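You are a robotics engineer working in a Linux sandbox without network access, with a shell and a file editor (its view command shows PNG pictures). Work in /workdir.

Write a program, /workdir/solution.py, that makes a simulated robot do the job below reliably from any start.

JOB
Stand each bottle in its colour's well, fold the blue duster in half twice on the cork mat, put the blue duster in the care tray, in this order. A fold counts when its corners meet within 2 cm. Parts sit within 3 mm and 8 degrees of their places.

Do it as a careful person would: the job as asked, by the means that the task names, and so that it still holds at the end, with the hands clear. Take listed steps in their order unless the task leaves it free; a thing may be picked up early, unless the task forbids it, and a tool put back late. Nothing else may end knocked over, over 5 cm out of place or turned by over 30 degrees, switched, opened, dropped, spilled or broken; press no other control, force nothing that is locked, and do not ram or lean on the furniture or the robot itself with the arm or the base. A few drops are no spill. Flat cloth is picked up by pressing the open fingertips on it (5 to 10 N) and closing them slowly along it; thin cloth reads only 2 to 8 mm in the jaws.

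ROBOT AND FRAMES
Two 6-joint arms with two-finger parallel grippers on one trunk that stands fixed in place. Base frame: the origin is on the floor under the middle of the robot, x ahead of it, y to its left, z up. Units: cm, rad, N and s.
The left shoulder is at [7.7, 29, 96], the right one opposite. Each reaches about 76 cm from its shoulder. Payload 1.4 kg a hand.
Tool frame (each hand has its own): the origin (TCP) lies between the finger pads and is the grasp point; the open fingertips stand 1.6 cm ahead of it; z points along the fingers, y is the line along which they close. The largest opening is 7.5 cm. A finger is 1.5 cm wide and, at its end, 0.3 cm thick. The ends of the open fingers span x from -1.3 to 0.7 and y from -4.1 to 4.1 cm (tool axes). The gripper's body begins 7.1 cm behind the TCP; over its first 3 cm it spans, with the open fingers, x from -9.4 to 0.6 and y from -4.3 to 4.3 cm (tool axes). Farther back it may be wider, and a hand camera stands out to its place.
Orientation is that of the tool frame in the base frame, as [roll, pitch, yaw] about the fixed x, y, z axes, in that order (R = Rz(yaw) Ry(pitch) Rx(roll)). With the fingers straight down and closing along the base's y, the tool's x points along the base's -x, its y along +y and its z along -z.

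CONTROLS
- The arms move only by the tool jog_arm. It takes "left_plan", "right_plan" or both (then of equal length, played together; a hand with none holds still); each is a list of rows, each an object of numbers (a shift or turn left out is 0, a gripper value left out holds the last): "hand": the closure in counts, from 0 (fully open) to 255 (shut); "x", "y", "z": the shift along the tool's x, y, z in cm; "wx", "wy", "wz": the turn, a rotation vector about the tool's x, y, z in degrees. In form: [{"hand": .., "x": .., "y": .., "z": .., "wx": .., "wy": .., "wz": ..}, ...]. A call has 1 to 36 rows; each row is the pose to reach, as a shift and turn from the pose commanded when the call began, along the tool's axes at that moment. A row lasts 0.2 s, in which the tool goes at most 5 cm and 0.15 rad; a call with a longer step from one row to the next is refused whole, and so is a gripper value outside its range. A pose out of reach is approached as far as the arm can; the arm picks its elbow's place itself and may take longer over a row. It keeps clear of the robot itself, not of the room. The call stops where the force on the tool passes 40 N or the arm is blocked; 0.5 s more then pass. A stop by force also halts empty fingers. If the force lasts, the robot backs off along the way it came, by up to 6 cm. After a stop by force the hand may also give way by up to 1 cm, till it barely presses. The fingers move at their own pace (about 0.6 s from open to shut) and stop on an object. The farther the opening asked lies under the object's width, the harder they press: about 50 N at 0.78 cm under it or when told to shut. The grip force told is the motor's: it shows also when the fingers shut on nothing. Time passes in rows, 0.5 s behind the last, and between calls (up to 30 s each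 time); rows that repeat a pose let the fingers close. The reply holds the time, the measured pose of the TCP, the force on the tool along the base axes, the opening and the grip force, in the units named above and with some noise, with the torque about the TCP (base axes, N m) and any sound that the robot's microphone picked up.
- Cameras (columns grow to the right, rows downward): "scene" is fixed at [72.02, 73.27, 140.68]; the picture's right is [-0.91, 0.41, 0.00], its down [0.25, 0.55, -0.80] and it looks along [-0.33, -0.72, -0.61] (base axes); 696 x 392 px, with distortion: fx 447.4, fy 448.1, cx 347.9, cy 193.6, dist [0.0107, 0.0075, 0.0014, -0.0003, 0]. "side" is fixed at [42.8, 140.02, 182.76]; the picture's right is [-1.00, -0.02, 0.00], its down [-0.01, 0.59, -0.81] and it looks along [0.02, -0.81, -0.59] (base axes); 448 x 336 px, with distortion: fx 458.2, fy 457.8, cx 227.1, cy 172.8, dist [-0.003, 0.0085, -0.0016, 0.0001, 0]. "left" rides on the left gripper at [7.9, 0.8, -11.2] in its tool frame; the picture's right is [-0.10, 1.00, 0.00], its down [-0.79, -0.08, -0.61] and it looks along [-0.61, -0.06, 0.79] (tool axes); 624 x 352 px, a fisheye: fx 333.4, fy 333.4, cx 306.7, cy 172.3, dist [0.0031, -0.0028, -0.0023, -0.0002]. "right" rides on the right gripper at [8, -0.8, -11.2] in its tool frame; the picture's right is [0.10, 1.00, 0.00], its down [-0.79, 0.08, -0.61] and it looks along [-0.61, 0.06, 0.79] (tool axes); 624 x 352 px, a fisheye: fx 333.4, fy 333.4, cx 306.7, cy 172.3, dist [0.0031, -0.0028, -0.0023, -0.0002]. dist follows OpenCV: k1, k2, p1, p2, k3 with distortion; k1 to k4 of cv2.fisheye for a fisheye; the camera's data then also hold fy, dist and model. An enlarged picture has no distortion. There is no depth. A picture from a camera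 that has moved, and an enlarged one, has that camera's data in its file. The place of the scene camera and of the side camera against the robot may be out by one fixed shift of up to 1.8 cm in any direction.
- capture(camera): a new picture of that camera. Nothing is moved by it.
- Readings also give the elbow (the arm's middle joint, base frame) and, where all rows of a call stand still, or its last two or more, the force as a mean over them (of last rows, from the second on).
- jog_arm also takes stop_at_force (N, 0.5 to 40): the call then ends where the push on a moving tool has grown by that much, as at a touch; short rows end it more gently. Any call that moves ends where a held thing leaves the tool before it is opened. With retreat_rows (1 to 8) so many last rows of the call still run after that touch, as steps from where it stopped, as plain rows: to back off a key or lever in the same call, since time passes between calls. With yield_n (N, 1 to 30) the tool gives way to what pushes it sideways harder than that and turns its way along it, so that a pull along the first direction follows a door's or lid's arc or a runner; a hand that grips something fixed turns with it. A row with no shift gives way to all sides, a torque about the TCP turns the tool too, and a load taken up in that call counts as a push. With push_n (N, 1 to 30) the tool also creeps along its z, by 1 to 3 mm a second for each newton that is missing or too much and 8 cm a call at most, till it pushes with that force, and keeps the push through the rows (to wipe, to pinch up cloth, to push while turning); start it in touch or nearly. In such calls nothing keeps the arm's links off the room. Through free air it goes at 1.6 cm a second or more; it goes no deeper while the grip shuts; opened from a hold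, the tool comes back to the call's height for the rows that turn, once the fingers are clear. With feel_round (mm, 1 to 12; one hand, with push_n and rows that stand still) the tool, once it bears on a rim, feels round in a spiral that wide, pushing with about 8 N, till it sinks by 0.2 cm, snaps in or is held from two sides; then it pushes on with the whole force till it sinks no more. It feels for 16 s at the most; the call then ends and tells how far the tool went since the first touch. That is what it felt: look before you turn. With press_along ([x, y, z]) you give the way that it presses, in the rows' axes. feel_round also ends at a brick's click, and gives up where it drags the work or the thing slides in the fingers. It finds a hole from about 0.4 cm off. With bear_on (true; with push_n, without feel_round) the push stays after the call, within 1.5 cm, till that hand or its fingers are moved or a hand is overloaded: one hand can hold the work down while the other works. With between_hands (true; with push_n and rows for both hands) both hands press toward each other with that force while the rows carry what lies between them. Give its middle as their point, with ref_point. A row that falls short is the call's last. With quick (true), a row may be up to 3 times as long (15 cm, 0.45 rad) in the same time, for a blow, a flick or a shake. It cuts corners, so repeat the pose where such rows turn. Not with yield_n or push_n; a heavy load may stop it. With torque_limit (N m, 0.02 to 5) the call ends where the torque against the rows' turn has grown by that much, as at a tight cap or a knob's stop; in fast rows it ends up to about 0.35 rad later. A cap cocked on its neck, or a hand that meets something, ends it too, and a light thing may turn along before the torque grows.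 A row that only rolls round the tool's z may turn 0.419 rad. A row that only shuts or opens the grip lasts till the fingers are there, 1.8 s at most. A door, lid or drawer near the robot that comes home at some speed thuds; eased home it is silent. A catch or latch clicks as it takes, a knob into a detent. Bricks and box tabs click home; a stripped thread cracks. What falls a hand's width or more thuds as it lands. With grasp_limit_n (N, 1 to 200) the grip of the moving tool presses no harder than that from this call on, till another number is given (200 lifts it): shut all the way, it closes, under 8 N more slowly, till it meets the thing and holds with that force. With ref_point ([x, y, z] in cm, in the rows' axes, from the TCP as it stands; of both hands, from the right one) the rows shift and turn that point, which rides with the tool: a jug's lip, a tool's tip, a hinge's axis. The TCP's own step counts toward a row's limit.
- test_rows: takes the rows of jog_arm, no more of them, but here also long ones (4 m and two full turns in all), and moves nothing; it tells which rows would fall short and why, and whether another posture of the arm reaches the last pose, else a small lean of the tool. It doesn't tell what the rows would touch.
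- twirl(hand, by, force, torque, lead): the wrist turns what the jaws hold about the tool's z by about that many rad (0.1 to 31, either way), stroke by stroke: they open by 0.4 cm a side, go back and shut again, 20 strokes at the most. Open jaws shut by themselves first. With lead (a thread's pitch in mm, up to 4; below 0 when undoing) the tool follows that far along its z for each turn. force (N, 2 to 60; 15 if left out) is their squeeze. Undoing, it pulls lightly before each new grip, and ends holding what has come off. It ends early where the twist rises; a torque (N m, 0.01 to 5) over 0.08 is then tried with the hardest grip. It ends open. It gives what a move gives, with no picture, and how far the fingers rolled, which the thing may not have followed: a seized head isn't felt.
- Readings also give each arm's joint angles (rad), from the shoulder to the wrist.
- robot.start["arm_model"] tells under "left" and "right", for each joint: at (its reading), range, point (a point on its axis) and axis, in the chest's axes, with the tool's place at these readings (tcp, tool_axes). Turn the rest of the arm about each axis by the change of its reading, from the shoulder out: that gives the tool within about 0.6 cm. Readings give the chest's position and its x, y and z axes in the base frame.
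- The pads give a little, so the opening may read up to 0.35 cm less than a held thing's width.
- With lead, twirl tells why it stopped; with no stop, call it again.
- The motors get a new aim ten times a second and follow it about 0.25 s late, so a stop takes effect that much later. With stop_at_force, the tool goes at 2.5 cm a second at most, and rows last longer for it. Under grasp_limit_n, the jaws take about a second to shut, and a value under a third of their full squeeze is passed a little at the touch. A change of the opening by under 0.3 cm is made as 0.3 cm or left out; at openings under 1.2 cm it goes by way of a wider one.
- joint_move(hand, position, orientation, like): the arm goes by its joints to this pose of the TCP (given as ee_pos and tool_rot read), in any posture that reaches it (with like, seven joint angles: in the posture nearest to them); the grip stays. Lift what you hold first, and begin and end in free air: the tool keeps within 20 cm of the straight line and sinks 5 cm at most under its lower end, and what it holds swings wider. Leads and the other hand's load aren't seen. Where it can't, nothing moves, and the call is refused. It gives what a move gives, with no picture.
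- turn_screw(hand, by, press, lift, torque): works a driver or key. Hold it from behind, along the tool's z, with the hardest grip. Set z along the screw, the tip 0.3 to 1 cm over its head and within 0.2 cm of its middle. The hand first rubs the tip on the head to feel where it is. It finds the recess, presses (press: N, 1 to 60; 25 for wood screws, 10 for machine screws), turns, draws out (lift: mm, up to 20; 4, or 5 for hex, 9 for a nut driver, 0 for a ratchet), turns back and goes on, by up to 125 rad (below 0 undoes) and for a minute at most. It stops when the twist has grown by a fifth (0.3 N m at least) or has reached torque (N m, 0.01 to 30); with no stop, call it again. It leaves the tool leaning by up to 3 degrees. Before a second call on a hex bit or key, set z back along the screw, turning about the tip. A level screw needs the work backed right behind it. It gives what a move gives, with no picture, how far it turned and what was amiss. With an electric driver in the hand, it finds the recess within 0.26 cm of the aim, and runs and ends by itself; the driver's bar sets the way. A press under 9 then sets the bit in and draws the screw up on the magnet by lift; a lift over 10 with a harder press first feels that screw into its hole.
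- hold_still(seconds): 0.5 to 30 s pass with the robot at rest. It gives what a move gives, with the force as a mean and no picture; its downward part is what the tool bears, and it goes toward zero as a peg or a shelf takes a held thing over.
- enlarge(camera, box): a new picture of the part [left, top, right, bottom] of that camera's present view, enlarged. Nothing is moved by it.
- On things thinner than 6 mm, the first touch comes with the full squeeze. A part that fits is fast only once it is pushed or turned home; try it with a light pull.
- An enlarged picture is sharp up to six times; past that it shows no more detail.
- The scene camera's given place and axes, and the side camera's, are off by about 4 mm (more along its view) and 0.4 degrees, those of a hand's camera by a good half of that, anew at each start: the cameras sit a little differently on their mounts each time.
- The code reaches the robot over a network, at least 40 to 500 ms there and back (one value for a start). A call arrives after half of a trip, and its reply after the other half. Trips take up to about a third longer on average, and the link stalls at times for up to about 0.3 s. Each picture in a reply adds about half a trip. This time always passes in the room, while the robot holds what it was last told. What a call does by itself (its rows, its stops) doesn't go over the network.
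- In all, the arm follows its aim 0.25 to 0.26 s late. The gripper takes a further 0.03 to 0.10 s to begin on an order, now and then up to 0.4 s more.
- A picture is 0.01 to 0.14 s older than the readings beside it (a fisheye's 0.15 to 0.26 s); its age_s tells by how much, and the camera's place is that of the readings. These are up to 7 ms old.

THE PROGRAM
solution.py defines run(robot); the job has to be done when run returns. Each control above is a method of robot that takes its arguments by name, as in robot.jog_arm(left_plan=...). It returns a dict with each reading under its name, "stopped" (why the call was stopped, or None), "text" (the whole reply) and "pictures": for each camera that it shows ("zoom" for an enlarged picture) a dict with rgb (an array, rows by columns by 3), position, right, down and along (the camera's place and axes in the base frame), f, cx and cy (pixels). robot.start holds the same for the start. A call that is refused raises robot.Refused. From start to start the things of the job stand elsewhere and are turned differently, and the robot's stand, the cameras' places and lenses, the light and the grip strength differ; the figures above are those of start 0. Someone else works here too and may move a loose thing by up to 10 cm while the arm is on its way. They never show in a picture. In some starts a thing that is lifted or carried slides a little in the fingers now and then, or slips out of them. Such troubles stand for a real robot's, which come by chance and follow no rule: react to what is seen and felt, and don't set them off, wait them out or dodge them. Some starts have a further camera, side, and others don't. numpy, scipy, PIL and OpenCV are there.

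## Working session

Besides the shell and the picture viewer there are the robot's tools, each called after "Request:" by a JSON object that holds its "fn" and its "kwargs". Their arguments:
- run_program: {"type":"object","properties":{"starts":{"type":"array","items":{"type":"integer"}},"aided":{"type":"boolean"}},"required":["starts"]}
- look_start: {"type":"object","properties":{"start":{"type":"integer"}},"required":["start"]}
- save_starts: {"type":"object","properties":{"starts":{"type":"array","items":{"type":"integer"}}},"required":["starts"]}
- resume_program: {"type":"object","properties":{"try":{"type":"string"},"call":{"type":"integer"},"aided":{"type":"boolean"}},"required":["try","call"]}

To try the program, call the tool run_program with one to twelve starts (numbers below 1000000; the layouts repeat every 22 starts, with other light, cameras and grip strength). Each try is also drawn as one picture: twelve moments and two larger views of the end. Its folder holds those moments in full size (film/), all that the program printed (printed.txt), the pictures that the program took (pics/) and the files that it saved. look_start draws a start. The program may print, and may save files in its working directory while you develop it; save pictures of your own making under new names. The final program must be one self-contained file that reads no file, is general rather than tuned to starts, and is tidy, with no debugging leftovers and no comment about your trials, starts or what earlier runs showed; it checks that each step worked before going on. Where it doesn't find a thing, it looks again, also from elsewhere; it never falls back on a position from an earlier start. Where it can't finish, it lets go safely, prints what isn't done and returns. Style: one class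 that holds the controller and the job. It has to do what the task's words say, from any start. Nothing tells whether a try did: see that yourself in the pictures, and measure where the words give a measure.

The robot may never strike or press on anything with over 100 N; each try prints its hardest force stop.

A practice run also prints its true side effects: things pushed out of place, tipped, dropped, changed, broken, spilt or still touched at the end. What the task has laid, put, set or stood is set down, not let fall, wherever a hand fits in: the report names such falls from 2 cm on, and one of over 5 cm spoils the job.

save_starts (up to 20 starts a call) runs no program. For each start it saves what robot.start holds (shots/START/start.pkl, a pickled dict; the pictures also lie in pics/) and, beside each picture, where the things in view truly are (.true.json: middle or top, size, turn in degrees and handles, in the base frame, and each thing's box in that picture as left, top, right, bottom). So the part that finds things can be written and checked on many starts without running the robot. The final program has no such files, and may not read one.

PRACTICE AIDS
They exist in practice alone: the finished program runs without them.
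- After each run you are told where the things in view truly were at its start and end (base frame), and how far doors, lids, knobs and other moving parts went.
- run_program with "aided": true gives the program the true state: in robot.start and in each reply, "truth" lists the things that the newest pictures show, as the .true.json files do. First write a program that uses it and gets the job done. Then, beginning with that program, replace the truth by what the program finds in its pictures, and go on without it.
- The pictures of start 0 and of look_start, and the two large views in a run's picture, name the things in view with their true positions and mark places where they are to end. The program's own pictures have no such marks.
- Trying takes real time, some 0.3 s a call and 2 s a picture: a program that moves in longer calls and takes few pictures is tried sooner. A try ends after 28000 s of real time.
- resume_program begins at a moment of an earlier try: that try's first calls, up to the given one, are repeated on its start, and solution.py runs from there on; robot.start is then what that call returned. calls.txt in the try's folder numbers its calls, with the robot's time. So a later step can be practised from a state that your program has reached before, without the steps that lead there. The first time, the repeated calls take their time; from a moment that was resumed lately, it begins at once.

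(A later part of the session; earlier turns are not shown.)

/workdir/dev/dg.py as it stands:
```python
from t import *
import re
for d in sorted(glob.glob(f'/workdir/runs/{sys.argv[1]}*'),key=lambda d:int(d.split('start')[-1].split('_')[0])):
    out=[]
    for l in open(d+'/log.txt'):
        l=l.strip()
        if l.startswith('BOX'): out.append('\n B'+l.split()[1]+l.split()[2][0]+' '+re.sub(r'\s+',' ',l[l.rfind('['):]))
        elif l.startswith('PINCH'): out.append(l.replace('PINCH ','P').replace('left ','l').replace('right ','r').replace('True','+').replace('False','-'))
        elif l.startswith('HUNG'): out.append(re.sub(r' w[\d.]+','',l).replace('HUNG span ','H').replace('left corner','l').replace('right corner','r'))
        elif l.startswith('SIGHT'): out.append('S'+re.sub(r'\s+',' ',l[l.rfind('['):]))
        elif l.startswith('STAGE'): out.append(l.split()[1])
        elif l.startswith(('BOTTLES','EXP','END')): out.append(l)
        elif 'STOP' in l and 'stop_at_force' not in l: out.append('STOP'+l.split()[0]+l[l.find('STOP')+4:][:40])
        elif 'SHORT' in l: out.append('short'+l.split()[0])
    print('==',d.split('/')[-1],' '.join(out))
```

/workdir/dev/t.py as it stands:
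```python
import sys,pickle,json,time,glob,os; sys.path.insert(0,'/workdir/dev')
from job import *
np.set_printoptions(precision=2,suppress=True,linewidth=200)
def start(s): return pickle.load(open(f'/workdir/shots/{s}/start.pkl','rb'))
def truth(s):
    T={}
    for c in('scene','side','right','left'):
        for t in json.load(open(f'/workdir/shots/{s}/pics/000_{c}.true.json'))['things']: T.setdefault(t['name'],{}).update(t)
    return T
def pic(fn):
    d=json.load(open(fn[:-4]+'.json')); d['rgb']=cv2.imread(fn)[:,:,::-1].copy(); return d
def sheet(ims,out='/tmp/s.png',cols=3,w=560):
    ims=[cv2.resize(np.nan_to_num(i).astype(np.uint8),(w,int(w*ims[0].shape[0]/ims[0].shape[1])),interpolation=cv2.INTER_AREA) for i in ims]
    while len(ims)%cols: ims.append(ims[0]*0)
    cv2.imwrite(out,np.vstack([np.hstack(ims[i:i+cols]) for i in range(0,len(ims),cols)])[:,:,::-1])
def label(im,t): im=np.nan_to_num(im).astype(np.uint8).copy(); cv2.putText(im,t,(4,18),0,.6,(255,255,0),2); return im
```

Request:
{"fn": "run_program", "kwargs": {"starts": [0,1,2,3,4,6,7,8,9,11,16,19], "aided": true}}

```text
start 0: the program ran to its end; ended at 571 s after 281 calls; force stops 0; side effects: ck cloth is still touched; picture: runs/053_start0/film.png
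truly, at the start (base frame, cm): polish bottle middle [60.3, -3.1, 79.4], turned 21.0 degrees; fret oil bottle middle [45.8, -1.0, 79.4], turned -101.0 degrees; cleaner bottle middle [34.6, -4.4, 79.4], turned -170.0 degrees; blue duster middle [57.3, 24.2, 76.6], its own corners [[60.4, 27.3, 74.4], [51.8, 30.9, 74.4], [59.2, 29.1, 75.8], [55.2, 12.4, 74.4]], 18% lying open; cork mat top [53.0, 22.5, 74.3], turned -90.0 degrees; care tray top [44.0, -20.0, 74.6], turned -90.0 degrees; care tray middle [47.0, -20.0, 75.5], turned -90.0 degrees
truly, at the end (base frame, cm): polish bottle middle [58.6, -12.6, 80.0], turned -6.0 degrees; fret oil bottle middle [58.6, -20.1, 80.0], turned -113.0 degrees; cleaner bottle middle [58.5, -27.5, 80.0], turned 152.0 degrees; blue duster middle [41.2, 19.1, 75.4], its own corners [[59.4, 19.1, 80.1], [39.2, 25.2, 74.4], [23.6, 13.6, 70.6], [35.5, 17.4, 75.9]], 41% lying open; cork mat top [53.0, 22.5, 74.3], turned -90.0 degrees; care tray top [44.0, -20.0, 74.6], turned -90.0 degrees; care tray middle [47.0, -20.0, 75.5], turned -90.0 degrees; white plug middle [51.6, 55.0, 74.6], turned 90.0 degrees; red plug middle [42.0, 54.2, 74.6], turned 90.0 degrees; green plug middle [46.8, 57.6, 74.6], turned 90.0 degrees; yellow plug middle [37.2, 55.2, 74.6], turned 90.0 degrees
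")
job.Unfinished: the duster could not be folded and put in the tray

start 1: the program ran to its end; ended at 280 s after 192 calls; force stops 0; side effects: none; picture: runs/053_start1/film.png
truly, at the start (base frame, cm): polish bottle middle [36.6, -9.1, 79.4], turned -17.0 degrees; fret oil bottle middle [50.4, -6.0, 79.4], turned 73.0 degrees; cleaner bottle middle [56.0, -9.0, 79.4], turned -85.0 degrees; blue duster middle [54.5, 13.8, 76.4], its own corners [[59.6, 14.2, 74.4], [54.1, 20.9, 74.5], [54.9, 22.1, 79.4], [47.4, 2.8, 74.4]], 25% lying open; cork mat top [53.0, 17.5, 74.3], turned -90.0 degrees; care tray top [44.0, -25.0, 74.6], turned -90.0 degrees; care tray middle [47.0, -25.0, 75.5], turned -90.0 degrees
truly, at the end (base frame, cm): polish bottle middle [58.6, -17.6, 80.0], turned -38.0 degrees; fret oil bottle middle [58.6, -25.0, 80.0], turned 107.0 degrees; cleaner bottle middle [58.7, -32.4, 80.0], turned -112.0 degrees; blue duster middle [42.5, -25.6, 75.3], its own corners [[37.0, -19.7, 76.3], [34.2, -20.9, 74.7], [34.7, -18.9, 74.7], [36.6, -22.8, 76.3]], 25% lying open; cork mat top [53.0, 17.5, 74.3], turned -90.0 degrees; care tray top [44.0, -25.0, 74.6], turned -90.0 degrees; care tray middle [47.0, -25.0, 75.5], turned -90.0 degrees; yellow plug middle [37.2, 50.2, 74.6], turned 90.0 degrees; red plug middle [42.0, 49.2, 74.6], turned 90.0 degrees

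start 2: the program ran to its end; ended at 496 s after 302 calls; force stops 0; side effects: ck cloth is still touched; picture: runs/053_start2/film.png
truly, at the start (base frame, cm): polish bottle middle [38.9, -4.5, 79.4], turned -165.0 degrees; fret oil bottle middle [68.2, -3.2, 79.4], turned 66.0 degrees; cleaner bottle middle [50.7, -3.7, 79.4], turned -107.0 degrees; blue duster middle [51.1, 23.3, 76.3], its own corners [[55.8, 24.5, 74.4], [50.4, 32.4, 74.4], [57.0, 26.4, 76.4], [45.1, 11.9, 74.4]], 22% lying open; cork mat top [53.0, 22.5, 74.3], turned -90.0 degrees; care tray top [44.0, -20.0, 74.6], turned -90.0 degrees; care tray middle [47.0, -20.0, 75.5], turned -90.0 degrees; red plug middle [42.0, 54.2, 74.6], turned 90.0 degrees; yellow plug middle [37.2, 55.2, 74.6], turned 90.0 degrees
truly, at the end (base frame, cm): polish bottle middle [58.6, -12.6, 80.0], turned 174.0 degrees; fret oil bottle middle [58.6, -20.0, 80.0], turned 107.0 degrees; cleaner bottle middle [58.6, -27.4, 80.0], turned -135.0 degrees; blue duster middle [42.6, 16.6, 75.5], its own corners [[40.6, 11.1, 74.4], [36.2, 28.4, 74.6], [60.8, 19.0, 78.7], [37.8, 17.0, 75.9]], 42% lying open; cork mat top [53.0, 22.5, 74.3], turned -90.0 degrees; care tray top [44.0, -20.0, 74.6], turned -90.0 degrees; care tray middle [47.0, -20.0, 75.5], turned -90.0 degrees; white plug middle [51.6, 55.0, 74.6], turned 90.0 degrees; red plug middle [42.0, 54.2, 74.6], turned 90.0 degrees; green plug middle [46.8, 57.6, 74.6], turned 90.0 degrees; yellow plug middle [37.2, 55.2, 74.6], turned 90.0 degrees
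")
job.Unfinished: the duster could not be folded and put in the tray

start 3: the program ran to its end; ended at 560 s after 325 calls; force stops 0; side effects: ck cloth is still touched; picture: runs/053_start3/film.png
truly, at the start (base frame, cm): polish bottle middle [26.8, -6.0, 79.4], turned -110.0 degrees; fret oil bottle middle [59.5, -8.3, 79.4], turned 10.0 degrees; cleaner bottle middle [36.2, -9.1, 79.4], turned -19.0 degrees; blue duster middle [51.9, 11.7, 76.5], its own corners [[57.0, 14.3, 74.4], [50.8, 20.2, 74.4], [39.7, 10.8, 74.4], [49.4, -0.3, 74.5]], 25% lying open; cork mat top [48.0, 17.5, 74.3], turned -90.0 degrees; care tray top [39.0, -25.0, 74.6], turned -90.0 degrees; care tray middle [42.0, -25.0, 75.5], turned -90.0 degrees; red plug middle [37.0, 49.2, 74.6], turned 90.0 degrees
truly, at the end (base frame, cm): polish bottle middle [53.6, -17.7, 80.0], turned -143.0 degrees; fret oil bottle middle [53.5, -25.0, 80.0], turned 21.0 degrees; cleaner bottle middle [53.6, -32.4, 80.0], turned -31.0 degrees; blue duster middle [50.4, 12.6, 74.8], its own corners [[60.2, 25.4, 78.0], [36.6, 25.9, 74.4], [37.3, -2.8, 74.4], [58.4, 0.1, 75.4]], 85% lying open; cork mat top [48.0, 17.5, 74.3], turned -90.0 degrees; care tray top [39.0, -25.0, 74.6], turned -90.0 degrees; care tray middle [42.0, -25.0, 75.5], turned -90.0 degrees; red plug middle [37.0, 49.2, 74.6], turned 90.0 degrees; green plug middle [41.8, 52.6, 74.6], turned 90.0 degrees; yellow plug middle [32.2, 50.2, 74.6], turned 90.0 degrees
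")
job.Unfinished: the duster could not be folded and put in the tray

start 4: the program ran to its end; ended at 494 s after 250 calls; force stops 0; side effects: ck cloth is still touched; picture: runs/053_start4/film.png
truly, at the start (base frame, cm): polish bottle middle [37.4, -1.9, 79.4], turned 148.0 degrees; fret oil bottle middle [57.1, -3.9, 79.4], turned -33.0 degrees; cleaner bottle middle [44.4, -4.2, 79.4], turned -89.0 degrees; blue duster middle [61.3, 23.6, 76.3], its own corners [[66.2, 26.1, 74.7], [57.7, 30.4, 74.4], [67.0, 19.7, 77.0], [62.8, 12.9, 74.4]], 22% lying open; cork mat top [58.0, 22.5, 74.3], turned -90.0 degrees; care tray top [49.0, -20.0, 74.6], turned -90.0 degrees; care tray middle [52.0, -20.0, 75.5], turned -90.0 degrees; red plug middle [47.0, 54.2, 74.6], turned 90.0 degrees; yellow plug middle [42.2, 55.2, 74.6], turned 90.0 degrees
truly, at the end (base frame, cm): polish bottle middle [63.5, -12.6, 80.0], turned 122.0 degrees; fret oil bottle middle [63.6, -20.0, 80.0], turned -27.0 degrees; cleaner bottle middle [63.6, -27.5, 80.0], turned -120.0 degrees; blue duster middle [47.9, 17.6, 76.0], its own corners [[39.5, 15.5, 76.4], [63.9, 18.6, 78.9], [49.7, 10.4, 74.8], [46.5, 14.7, 74.4]], 39% lying open; cork mat top [58.0, 22.5, 74.3], turned -90.0 degrees; care tray top [49.0, -20.0, 74.6], turned -90.0 degrees; care tray middle [52.0, -20.0, 75.5], turned -90.0 degrees; white plug middle [56.6, 55.0, 74.6], turned 90.0 degrees; red plug middle [47.0, 54.2, 74.6], turned 90.0 degrees; green plug middle [51.8, 57.6, 74.6], turned 90.0 degrees; yellow plug middle [42.2, 55.2, 74.6], turned 90.0 degrees
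")
job.Unfinished: the duster could not be folded and put in the tray

start 6: the program ran to its end; ended at 291 s after 202 calls; force stops 2, the hardest at 44 N; side effects: none; picture: runs/053_start6/film.png
truly, at the start (base frame, cm): polish bottle middle [38.0, -14.0, 79.4], turned 101.0 degrees; fret oil bottle middle [56.8, -13.3, 79.4], turned 69.0 degrees; cleaner bottle middle [31.1, -12.1, 79.4], turned -44.0 degrees; blue duster middle [42.4, 9.8, 76.3], its own corners [[46.7, 12.6, 74.4], [38.6, 17.5, 74.4], [48.0, 14.9, 77.4], [41.0, -2.4, 74.5]], 21% lying open; cork mat top [48.0, 12.5, 74.3], turned -90.0 degrees; care tray top [39.0, -30.0, 74.6], turned -90.0 degrees; care tray middle [42.0, -30.0, 75.5], turned -90.0 degrees
truly, at the end (base frame, cm): polish bottle middle [38.0, -14.0, 79.4], turned 101.0 degrees; fret oil bottle middle [56.8, -13.3, 79.4], turned 69.0 degrees; cleaner bottle middle [44.7, -48.8, 76.4], turned -115.0 degrees; blue duster middle [42.4, 9.8, 76.3], its own corners [[46.7, 12.6, 74.4], [38.6, 17.5, 74.4], [48.0, 14.9, 77.4], [41.0, -2.4, 74.5]], 21% lying open; cork mat top [48.0, 12.5, 74.3], turned -90.0 degrees; care tray top [46.0, -42.7, 74.6], turned -88.0 degrees; yellow plug middle [32.2, 45.2, 74.6], turned 90.0 degrees; red plug middle [37.0, 44.2, 74.6], turned 90.0 degrees; green plug middle [41.8, 47.6, 74.6], turned 90.0 degrees; white plug middle [46.6, 45.0, 74.6], turned 90.0 degrees; care tray middle [49.0, -42.6, 75.5], turned -88.0 degrees

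start 7: the program ran to its end; ended at 609 s after 317 calls; force stops 0; side effects: ck cloth is still touched; picture: runs/053_start7/film.png
truly, at the start (base frame, cm): polish bottle middle [58.4, -8.8, 79.4], turned 146.0 degrees; fret oil bottle middle [48.4, -8.1, 79.4], turned -87.0 degrees; cleaner bottle middle [40.6, -8.2, 79.4], turned 144.0 degrees; blue duster middle [44.8, 15.0, 76.7], its own corners [[49.9, 16.2, 74.4], [46.0, 26.1, 75.4], [51.0, 19.2, 79.0], [37.0, 4.3, 74.4]], 23% lying open; cork mat top [48.0, 17.5, 74.3], turned -90.0 degrees; care tray top [39.0, -25.0, 74.6], turned -90.0 degrees; care tray middle [42.0, -25.0, 75.5], turned -90.0 degrees
truly, at the end (base frame, cm): polish bottle middle [53.6, -17.5, 80.0], turned 138.0 degrees; fret oil bottle middle [53.5, -25.0, 80.0], turned -50.0 degrees; cleaner bottle middle [53.6, -32.3, 80.0], turned 108.0 degrees; blue duster middle [52.9, 15.8, 75.2], its own corners [[43.5, 33.4, 74.4], [59.9, 24.9, 81.5], [60.3, -0.5, 77.4], [37.1, 5.9, 75.4]], 79% lying open; cork mat top [48.0, 17.5, 74.3], turned -90.0 degrees; care tray top [39.0, -25.0, 74.6], turned -90.0 degrees; white plug middle [46.6, 50.0, 74.6], turned 90.0 degrees; care tray middle [42.0, -25.0, 75.5], turned -90.0 degrees; red plug middle [37.0, 49.2, 74.6], turned 90.0 degrees; green plug middle [41.8, 52.6, 74.6], turned 90.0 degrees; yellow plug middle [32.2, 50.2, 74.6], turned 90.0 degrees
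")
job.Unfinished: the duster could not be folded and put in the tray

start 8: the program ran to its end; ended at 321 s after 172 calls; force stops 0; side effects: ck bottle1 on the floor; picture: runs/053_start8/film.png
truly, at the start (base frame, cm): polish bottle middle [38.1, -13.2, 79.4], turned -179.0 degrees; fret oil bottle middle [50.8, -12.9, 79.4], turned -22.0 degrees; cleaner bottle middle [30.2, -11.8, 79.4], turned 33.0 degrees; blue duster middle [52.9, 13.8, 75.9], its own corners [[55.2, 16.8, 74.4], [46.4, 18.3, 74.7], [55.9, 18.8, 75.4], [56.6, 1.1, 74.5]], 22% lying open; cork mat top [53.0, 12.5, 74.3], turned -90.0 degrees; care tray top [44.0, -30.0, 74.6], turned -90.0 degrees; care tray middle [47.0, -30.0, 75.5], turned -90.0 degrees
truly, at the end (base frame, cm): polish bottle middle [56.4, -30.7, 80.0], turned 173.0 degrees; fret oil bottle middle [-23.1, -50.4, 1.8], turned -105.0 degrees; cleaner bottle middle [59.5, -45.3, 80.0], turned 13.0 degrees; blue duster middle [52.9, 13.8, 75.9], its own corners [[55.2, 16.8, 74.4], [46.4, 18.3, 74.7], [55.9, 18.8, 75.4], [56.6, 1.1, 74.5]], 22% lying open; cork mat top [53.0, 12.5, 74.3], turned -90.0 degrees; care tray top [43.6, -41.0, 74.6], turned -78.0 degrees; yellow plug middle [37.2, 45.2, 74.6], turned 90.0 degrees; red plug middle [42.0, 44.2, 74.6], turned 90.0 degrees; green plug middle [46.8, 47.6, 74.6], turned 90.0 degrees; white plug middle [51.6, 45.0, 74.6], turned 90.0 degrees; care tray middle [46.6, -40.4, 75.5], turned -78.0 degrees

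start 9: the program ran to its end; ended at 506 s after 240 calls; force stops 0; side effects: ck cloth is still touched; picture: runs/053_start9/film.png
truly, at the start (base frame, cm): polish bottle middle [47.5, -8.2, 79.4], turned -12.0 degrees; fret oil bottle middle [54.3, -7.8, 79.4], turned -166.0 degrees; cleaner bottle middle [30.9, -8.2, 79.4], turned -16.0 degrees; blue duster middle [55.9, 14.8, 76.5], its own corners [[58.8, 17.9, 74.4], [50.9, 21.9, 74.8], [61.1, 16.2, 75.6], [56.1, 0.3, 74.5]], 20% lying open; cork mat top [53.0, 17.5, 74.3], turned -90.0 degrees; care tray top [44.0, -25.0, 74.6], turned -90.0 degrees; care tray middle [47.0, -25.0, 75.5], turned -90.0 degrees
truly, at the end (base frame, cm): polish bottle middle [58.6, -17.6, 80.0], turned -27.0 degrees; fret oil bottle middle [58.6, -25.0, 80.0], turned 138.0 degrees; cleaner bottle middle [58.6, -32.3, 80.0], turned -63.0 degrees; blue duster middle [59.0, 12.9, 75.2], its own corners [[46.1, 17.2, 74.4], [60.9, 29.5, 75.6], [49.6, 15.8, 74.6], [60.5, -3.8, 78.6]], 46% lying open; cork mat top [53.0, 17.5, 74.3], turned -90.0 degrees; care tray top [44.0, -25.0, 74.6], turned -90.0 degrees; white plug middle [51.6, 50.0, 74.6], turned 90.0 degrees; green plug middle [46.8, 52.6, 74.6], turned 90.0 degrees; care tray middle [47.0, -25.0, 75.5], turned -90.0 degrees; red plug middle [42.0, 49.2, 74.6], turned 90.0 degrees; yellow plug middle [37.2, 50.2, 74.6], turned 90.0 degrees; wiring chart middle [87.5, 72.0, 91.1], turned -90.0 degrees
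")
job.Unfinished: the duster could not be folded and put in the tray

start 11: the program ran to its end; ended at 369 s after 229 calls; force stops 0; side effects: none; picture: runs/053_start11/film.png
truly, at the start (base frame, cm): polish bottle middle [67.3, -16.8, 79.4], turned 1.0 degrees; fret oil bottle middle [33.9, -12.4, 79.4], turned -151.0 degrees; cleaner bottle middle [40.3, -12.6, 79.4], turned -101.0 degrees; blue duster middle [54.0, 10.0, 76.6], its own corners [[58.5, 11.9, 74.4], [50.7, 18.8, 74.4], [58.8, 12.7, 80.2], [51.2, -2.8, 74.5]], 22% lying open; cork mat top [53.0, 12.5, 74.3], turned -90.0 degrees; care tray top [44.0, -30.0, 74.6], turned -90.0 degrees; care tray middle [47.0, -30.0, 75.5], turned -90.0 degrees
truly, at the end (base frame, cm): polish bottle middle [58.5, -22.7, 80.0], turned -60.0 degrees; fret oil bottle middle [58.6, -30.0, 80.0], turned 179.0 degrees; cleaner bottle middle [58.6, -37.5, 80.0], turned -150.0 degrees; blue duster middle [45.0, -29.7, 75.1], its own corners [[37.2, -24.4, 74.7], [36.0, -26.3, 75.1], [35.5, -24.8, 74.7], [38.6, -25.9, 76.6]], 28% lying open; cork mat top [53.0, 12.5, 74.3], turned -90.0 degrees; care tray top [44.0, -30.0, 74.6], turned -90.0 degrees; care tray middle [47.0, -30.0, 75.5], turned -90.0 degrees; yellow plug middle [37.2, 45.2, 74.6], turned 90.0 degrees; red plug middle [42.0, 44.2, 74.6], turned 90.0 degrees; green plug middle [46.8, 47.6, 74.6], turned 90.0 degrees; white plug middle [51.6, 45.0, 74.6], turned 90.0 degrees

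start 16: the program ran to its end; ended at 395 s after 274 calls; force stops 0; side effects: none; picture: runs/053_start16/film.png
truly, at the start (base frame, cm): polish bottle middle [52.6, -3.1, 79.4], turned -98.0 degrees; fret oil bottle middle [37.1, -4.1, 79.4], turned 11.0 degrees; cleaner bottle middle [44.2, -3.8, 79.4], turned 116.0 degrees; blue duster middle [54.2, 18.0, 76.3], its own corners [[59.6, 19.0, 74.4], [55.2, 26.8, 74.4], [60.2, 17.6, 75.7], [44.8, 6.4, 74.4]], 22% lying open; cork mat top [58.0, 22.5, 74.3], turned -90.0 degrees; care tray top [49.0, -20.0, 74.6], turned -90.0 degrees; care tray middle [52.0, -20.0, 75.5], turned -90.0 degrees; red plug middle [47.0, 54.2, 74.6], turned 90.0 degrees; yellow plug middle [42.2, 55.2, 74.6], turned 90.0 degrees
truly, at the end (base frame, cm): polish bottle middle [63.6, -12.6, 80.0], turned -130.0 degrees; fret oil bottle middle [63.6, -20.0, 80.0], turned -17.0 degrees; cleaner bottle middle [63.6, -27.5, 80.0], turned 139.0 degrees; blue duster middle [54.2, 18.0, 76.3], its own corners [[59.6, 19.0, 74.4], [55.2, 26.8, 74.4], [60.2, 17.6, 75.7], [44.8, 6.4, 74.4]], 22% lying open; cork mat top [58.0, 22.5, 74.3], turned -90.0 degrees; care tray top [49.0, -20.0, 74.6], turned -90.0 degrees; care tray middle [52.0, -20.0, 75.5], turned -90.0 degrees; yellow plug middle [42.2, 55.2, 74.6], turned 90.0 degrees; red plug middle [47.0, 54.2, 74.6], turned 90.0 degrees; green plug middle [51.8, 57.6, 74.6], turned 90.0 degrees; white plug middle [56.6, 55.0, 74.6], turned 90.0 degrees

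start 19: the program ran to its end; ended at 232 s after 143 calls; force stops 0; side effects: none; picture: runs/053_start19/film.png
truly, at the start (base frame, cm): polish bottle middle [33.6, -3.5, 79.4], turned -52.0 degrees; fret oil bottle middle [52.3, -1.8, 79.4], turned 9.0 degrees; cleaner bottle middle [24.5, -3.8, 79.4], turned -41.0 degrees; blue duster middle [44.4, 25.3, 76.4], its own corners [[47.7, 28.6, 74.4], [40.0, 30.8, 74.4], [47.9, 30.7, 74.9], [48.5, 12.3, 74.5]], 19% lying open; cork mat top [43.0, 22.5, 74.3], turned -90.0 degrees; care tray top [34.0, -20.0, 74.6], turned -90.0 degrees; care tray middle [37.0, -20.0, 75.5], turned -90.0 degrees
truly, at the end (base frame, cm): polish bottle middle [43.1, -24.2, 76.4], turned -89.0 degrees; fret oil bottle middle [52.3, -1.8, 79.4], turned 9.0 degrees; cleaner bottle middle [55.3, -40.1, 80.0], turned -115.0 degrees; blue duster middle [44.4, 25.3, 76.4], its own corners [[47.7, 28.6, 74.4], [40.0, 30.8, 74.4], [47.9, 30.7, 74.9], [48.5, 12.3, 74.5]], 19% lying open; cork mat top [43.0, 22.5, 74.3], turned -90.0 degrees; care tray top [42.5, -30.0, 74.6], turned -101.0 degrees; red plug middle [32.0, 54.2, 74.6], turned 90.0 degrees; yellow plug middle [27.2, 55.2, 74.6], turned 90.0 degrees; white plug middle [41.6, 55.0, 74.6], turned 90.0 degrees; care tray middle [45.4, -30.6, 75.5], turned -101.0 degrees; green plug middle [36.8, 57.6, 74.6], turned 90.0 degrees
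```

```bash
cd /workdir/dev; sed -i "s/l.split()\[1\]+' '+re.sub/l.split()[1]+l.split()[2][0]+' '+re.sub/" dg.py; python dg.py 053
```

```text
== 053_start0 
 B0N [ 9.24 17.78] 0.75 short#97 short#99 P+ rw0.16 P+ lw0.29 short#108 H33.6 l1 d2.2 r3 d2.8 
 B0l [17.77 25.85] 0.70 H0.0 l1 d2.4 
 B0l [28.04 11.74] 0.85 short#126 P- rw4.2 short#133 P- rw4.2 H0.0 l1 d2.2 
 B0l [28.57 13.61] 0.81 short#143 P- rw4.2 short#149 P- rw4.2 H0.0 l1 d2.2 
 B0l [27.67 11.22] 0.81 short#160 P- rw4.2 P- rw0.0 H0.0 l1 d2.2 
 B0l [21.33 22.22] 0.68 P+ rw0.16 H32.2 l1 d1.7 r3 d0.9 
 B0r [ 8.9 31.18] 0.91 P+ lw0.16 H23.8 l0 d1.5 r3 d0.8 
 B0l [27. 28.2] 0.92 P+ lw0.21 rw0.18 H26.1 l1 d0.8 r2 d1.5 drawn S[3.8 1.2] 21.00 0.101 S[3.2 2. ] -6.00 0.025 hover 
 B0N [25.28 29.55] 0.99 P+ rw0.19 P+ lw0.18 H25.0 l0 d2.7 r3 d3.0 
 B0l [26.36 29.2 ] 0.96 short#270 P- rw4.18 short#276 P- rw4.18 H0.0 l0 d2.7
== 053_start1 
 B0N [10.91 19.08] 0.84 P+ rw0.18 short#88 P- lw4.19 H0.0 r3 d1.3 
 B0r [24.56 15.9 ] 0.74 P+ lw0.29 H28.1 l2 d6.5 r3 d0.8 
 B0l [26.23 29.11] 0.94 P+ lw0.16 rw0.16 H26.8 l1 d0.3 r0 d0.8 drawn S[ 2.8 -1.4] 9.00 0.011 S[ 3.4 -0.2] -9.00 0.046 hover placed 
 B1N [13.48 29.37] 1.01 P+ rw0.38 P+ lw0.7 apex S[0.4 0. ] -9.00 0.028 hover2 placed2 
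 B2N [14.23 14.39] 0.96 P+ rw0.45 lifted3 in3 done3 END ok 279.80 989.77
== 053_start2 
 B0N [ 8.89 20.71] 0.83 P+ rw0.36 P+ lw0.29 H29.1 l1 d4.3 r3 d3.9 
 B0l [22.35 25.29] 0.68 P+ rw0.15 H25.0 l1 d4.7 r0 d0.6 
 B0r [23.15 29.22] 0.95 P+ lw0.21 rw0.17 H27.6 l2 d1.0 r3 d1.3 drawn S[ 2. -3.4] 3.00 0.009 S[ 1.8 -2.6] -21.00 0.111 hover 
 B0N [26.03 29.72] 0.98 P+ lw0.29 rw0.17 H25.9 l1 d0.7 r0 d0.4 drawn S[3.4 1. ] 3.00 0.009 S[2.6 2.4] -21.00 0.067 hover 
 B0N [26.45 29.6 ] 1.00 P+ rw0.27 P+ lw0.15 H26.2 l2 d0.9 r3 d1.0 
 B0l [25.56 30.07] 0.99 short#211 P- rw4.2 short#217 P- rw4.2 H0.0 l2 d1.1 
 B0l [24.13 19.32] 0.77 short#227 short#229 short#230 P- rw4.2 short#235 short#237 short#238 P- rw4.2 H0.0 l2 d1.0 
 B0l [24.56 18.7 ] 0.76 short#247 short#249 short#250 P- rw4.2 short#255 short#257 short#258 P- rw4.2 H0.0 l2 d1.1 
 B0l [24.64 18.07] 0.77 short#267 short#269 short#270 P- rw4.2 short#275 short#277 short#278 P- rw4.2 H0.0 l2 d1.1 
 B0l [24.74 17.35] 0.78 short#287 short#289 short#290 P- rw4.2 short#295 short#297 short#298 P- rw4.2 H0.0 l2 d1.2
== 053_start3 
 B0N [16.89 14.19] 0.80 P+ rw0.17 P+ lw0.33 H33.0 l1 d1.7 r3 d0.5 
 B0l [26.01 22.05] 0.77 P- rw0.0 P- rw0.0 H0.0 l1 d1.7 
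 B0l [21.32 20.2 ] 0.69 P+ rw0.17 H32.3 l1 d2.0 r3 d0.5 
 B0r [11.12 24.48] 0.75 P+ lw0.16 H25.6 l0 d1.7 r3 d0.5 
 B0l [24.79 29.25] 1.00 P+ lw0.18 rw0.18 H26.1 l1 d0.5 r2 d0.4 drawn S[3.8 0.4] 21.00 0.095 S[3.2 2. ] -21.00 0.047 hover 
 B0N [25.3 29.58] 1.00 P+ lw0.18 rw0.21 H25.8 l0 d0.3 r3 d1.2 drawn S[-3.8 -1. ] -21.00 0.143 S[-3.6 1. ] 21.00 0.141 hover 
 B0N [22.11 29.7 ] 1.00 P+ lw0.18 rw0.23 H26.8 l1 d2.5 r2 d1.2 drawn S[ 3.8 -0.4] 21.00 0.021 S[-3.6 1.2] 21.00 0.131 hover 
 B0N [21.69 29.63] 1.00 P+ lw0.16 rw0.2 H26.8 l0 d0.4 r3 d1.7 drawn S[ 3.8 -1.2] 21.00 0.026 S[-3.6 1.2] 21.00 0.142 hover 
 B0N [24.6 29.6] 0.96 P+ lw0.17 rw0.25 H26.9 l1 d1.1 r2 d1.1 drawn S[ 3.4 -2. ] 12.00 0.050 S[3.8 1.2] -21.00 0.113 hover 
 B0N [26.34 29.62] 0.99 P+ rw0.2 P+ lw0.17 H25.3 l0 d0.3 r3 d1.8
== 053_start4 
 B0N [ 8.28 19.6 ] 0.91 P- lw0.0 
 B0N [ 9.31 20.72] 0.92 P+ lw0.29 H0.0 l1 d4.1 
 B0l [25.8 13.14] 0.86 P+ rw0.19 H32.3 l1 d4.1 r3 d0.4 
 B0r [21.05 22.6 ] 0.71 P+ lw0.17 H25.7 l0 d0.7 r3 d0.5 
 B0l [27.34 28.39] 0.96 P+ lw0.19 rw0.17 H27.2 l1 d2.5 r2 d0.8 drawn S[3.8 1.2] 21.00 0.109 S[1.6 3.6] 21.00 0.085 hover 
 B0N [25.57 29.33] 0.99 P+ lw0.19 rw0.17 H0.0 l0 d0.5 r3 d1.4 drawn 
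 B0N [29.6 16.74] 0.82 P+ rw0.17 short#194 P- lw4.25 H0.0 r3 d0.8 
 B0r [28.86 16.97] 0.83 P- lw0.0 P- lw0.0 H0.0 r3 d0.9 
 B0r [25.94 17.38] 0.71 P+ lw0.24 H39.0 l1 d1.5 r3 d0.8 
 B0l [25.05 23.77] 0.74 H0.0 l1 d1.4
== 053_start6 STOP#20 stopped in row 2 (right hand): the forc STOP#46 stopped in row 3 (right hand): the forc short#48 STOP#61 stopped in row 2 (right hand): the arm  STOP#62 stopped in row 2 (right hand): the arm  STOP#63 stopped in row 5 (right hand): the arm  STOP#64 stopped in row 2 (right hand): the arm  STOP#80 stopped in row 3 (right hand): the arm  STOP#83 stopped in row 1 (right hand): the arm  STOP#85 stopped in row 2 (right hand): the arm  STOP#95 stopped in row 3 (right hand): the arm  STOP#96 stopped in row 2 (right hand): the arm  STOP#97 stopped in row 5 (right hand): the arm  STOP#98 stopped in row 2 (right hand): the arm  STOP#108 stopped in row 3 (right hand): the arm  STOP#109 stopped in row 2 (right hand): the arm  STOP#110 stopped in row 4 (right hand): the arm  STOP#113 stopped in row 1 (right hand): the arm  STOP#123 stopped in row 4 (right hand): the arm  STOP#124 stopped in row 2 (right hand): the arm  STOP#125 stopped in row 4 (right hand): the arm  STOP#127 stopped in row 2 (right hand): the arm  STOP#137 stopped in row 2 (right hand): the arm  STOP#138 stopped in row 2 (right hand): the arm  STOP#139 stopped in row 4 (right hand): the arm  STOP#140 stopped in row 2 (right hand): the arm  STOP#150 stopped in row 3 (right hand): the arm  STOP#151 stopped in row 2 (right hand): the arm  STOP#152 stopped in row 4 (right hand): the arm  STOP#153 stopped in row 2 (right hand): the arm  STOP#169 stopped in row 2 (right hand): the arm  STOP#170 stopped in row 2 (right hand): the arm  STOP#171 stopped in row 4 (right hand): the arm  STOP#172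 stopped in row 2 (right hand): the arm  STOP#182 stopped in row 3 (right hand): the arm  STOP#183 stopped in row 2 (right hand): the arm  STOP#184 stopped in row 4 (right hand): the arm  STOP#185 stopped in row 2 (right hand): the arm  STOP#195 stopped in row 4 (right hand): the arm  STOP#196 stopped in row 2 (right hand): the arm  STOP#198 stopped in row 2 (right hand): the arm  BOTTLES a bottle could not be stood in its well END ok 290.90 629.59
== 053_start7 
 B0N [10.53 21.06] 0.81 P+ rw0.19 P+ lw0.15 H40.0 l1 d1.9 r3 d0.7 
 B0l [22.95 27.64] 0.76 P+ rw0.15 H26.4 l1 d1.8 r2 d0.9 
 B0r [24.93 29.11] 1.00 P+ lw0.15 rw0.23 H27.1 l0 d0.4 r3 d1.0 drawn S[ 3.8 -1.2] 21.00 0.064 S[-3.8 0.6] 21.00 0.140 hover 
 B0N [24.14 29.77] 0.96 P+ lw0.15 rw0.15 H28.1 l1 d1.9 r2 d1.8 drawn S[-3.8 -0.8] -21.00 0.131 S[3.8 1. ] -21.00 0.117 hover 
 B0N [20.6 29.8] 0.98 P+ lw0.11 rw0.27 H26.8 l0 d1.5 r3 d0.9 drawn S[-3.6 -1. ] -21.00 0.142 S[3.6 0.6] -3.00 0.016 hover 
 B0N [25.1 29.52] 1.00 P+ lw0.15 rw0.15 H27.0 l1 d2.0 r2 d0.1 drawn S[-3.8 -0.8] -21.00 0.142 S[-3.6 0.6] 21.00 0.142 hover 
 B0N [25.25 29.69] 0.99 P+ lw0.15 rw0.19 H27.2 l0 d0.2 r3 d1.4 drawn S[-2.8 -1.4] -21.00 0.132 S[ 3.8 -0.2] -21.00 0.051 hover 
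 B0N [25. 29.6] 1.00 P+ lw0.19 rw0.15 H26.6 l1 d2.0 r2 d0.2 drawn S[-3.8 -0.4] -21.00 0.127 S[-3.8 0.4] 21.00 0.141 hover 
 B0N [24.72 29.5 ] 0.95 P+ lw0.11 rw0.27 H27.3 l0 d0.1 r3 d1.7 drawn S[-3. -0.8] -21.00 0.132 S[3.2 0.8] 0.00 0.018 hover 
 B0N [25.01 29.8 ] 0.99 P+ lw0.15 rw0.15 H27.0 l1 d2.8 r2 d0.1 drawn S[-2.8 -1.2] -21.00 0.132 S[-3.8 0.4] 21.00 0.141 hover
== 053_start8 STOP#24 stopped in row 5 (right hand): the held STOP#109 stopped in row 8 (right hand): the arm  STOP#111 stopped in row 3 (right hand): the arm  STOP#114 stopped in row 3 (right hand): the arm  STOP#117 stopped in row 3 (right hand): the arm  short#121 short#122 BOTTLES a bottle or its well was not found END ok 317.10 686.72
== 053_start9 
 B0N [ 6.94 20.98] 0.88 P+ rw0.07 P+ lw0.33 H34.6 l1 d1.6 r3 d0.7 
 B0l [15.37 31.16] 0.71 H0.0 l1 d1.8 
 B0l [25.67 13.9 ] 0.83 P+ rw0.18 H31.8 l1 d1.6 r3 d0.4 
 B0r [23.8 22.99] 0.70 P+ lw0.18 H26.6 l2 d1.2 r3 d0.3 
 B0l [29.2 28.8] 0.95 short#143 P- rw4.22 short#149 P- rw4.22 H0.0 l2 d1.2 
 B0l [22.89 16.77] 0.72 P+ rw0.18 H33.9 l2 d1.4 r0 d7.6 
 B0r [18.5 31.07] 0.76 P+ lw0.18 H28.2 l3 d0.5 r0 d7.5 
 B0l [21.97 24.32] 0.86 P+ rw0.15 H22.5 l3 d0.5 r2 d0.4 
 B0r [23.55 24.85] 0.81 P+ lw0.18 H24.5 l1 d0.5 r2 d0.3 
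 B0l [28.32 26.64] 0.92 P+ rw0.22 H38.9 l1 d0.7 r3 d1.2
== 053_start11 
 B0N [10.4 19. ] 0.80 P+ rw0.18 P+ lw0.22 H34.9 l1 d2.9 r3 d0.6 
 B0l [27.47 23.64] 0.77 P+ rw0.15 H23.1 l1 d2.9 r2 d0.8 
 B0r [24.46 29.34] 0.98 P+ lw0.15 rw0.22 H26.9 l0 d1.2 r3 d1.3 drawn S[ 1.6 -3.4] 0.00 0.024 S[2. 1.8] -21.00 0.124 hover 
 B0N [29.46 29.55] 1.00 P+ lw0.18 rw0.18 H26.3 l1 d1.3 r2 d2.4 drawn S[3.8 0.8] 18.00 0.042 S[3.4 1.2] -6.00 0.028 hover placed 
 B1N [14.36 30.27] 0.99 P+ rw0.18 P+ lw0.89 apex S[ 0.8 -0.8] -9.00 0.024 hover2 placed2 
 B2N [15.08 15.21] 0.99 P+ rw0.41 lifted3 in3 done3 END ok 368.20 1342.31
== 053_start16 BOTTLES a bottle could not be stood in its well END ok 394.80 873.04
== 053_start19 BOTTLES a bottle could not be stood in its well END ok 231.70 568.74
```

```bash
cd /workdir; ls; wc -l src/* dev/*.py; cat dev/build.sh; cat solution.py
```

```text
dev
pics
queue.txt
runs
shots
solution.py
src
start0
    83 src/00_head.py
   383 src/10_geom.py
    93 src/20_outline.py
   383 src/30_ctl.py
   308 src/40_bottles.py
   183 src/50_duster.py
   183 src/60_fold.py
    19 dev/armchk.py
    19 dev/armfit.py
    27 dev/armfit2.py
    27 dev/armfit3.py
    15 dev/b.py
    21 dev/callpics.py
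    13 dev/chk.py
     7 dev/cp.py
   114 dev/ctl.py
    15 dev/dg.py
    20 dev/drift.py
    35 dev/edges.py
    14 dev/exp.py
    10 dev/fc.py
    15 dev/geo2.py
    98 dev/harness.py
  1616 dev/job.py
    52 dev/kin.py
    11 dev/kit.py
    20 dev/maps.py
    44 dev/mock.py
     8 dev/multi.py
     6 dev/ps.py
    17 dev/shorts.py
    11 dev/sum.py
    16 dev/t.py
    21 dev/tools.py
    19 dev/top.py
     7 dev/why.py
  3933 total
cd /workdir; cat src/*.py > dev/job.py
import sys; sys.path.insert(0,'/workdir/dev')
from harness import *
def variant(st):
    v=dict(place1=[(3.3,2.8)],wipe1=4.0,open1=2.5,place2=(3.3,3.2),part3=0.5,bite3=3.2,end3=5.5,wipe3=2.0)
    if st%2: v.update(place1=[(2.6,2.2),(2.4,1.0)],wipe1=0.,open1=4.5)
    if st%4>=2: v.update(part3=0.33)
    return v
def run(robot):
    j=Dev(Spy(robot)); st=start_no(); j.rounds=10; j.v=variant(st); j.note('VARIANT',j.v)
    def f():
        j.get_bearings()
        try: j.stand_bottles()
        except Unfinished as e: j.note('BOTTLES',str(e)); return
        j.fold_and_stow_duster()
    guarded(j,f)
```

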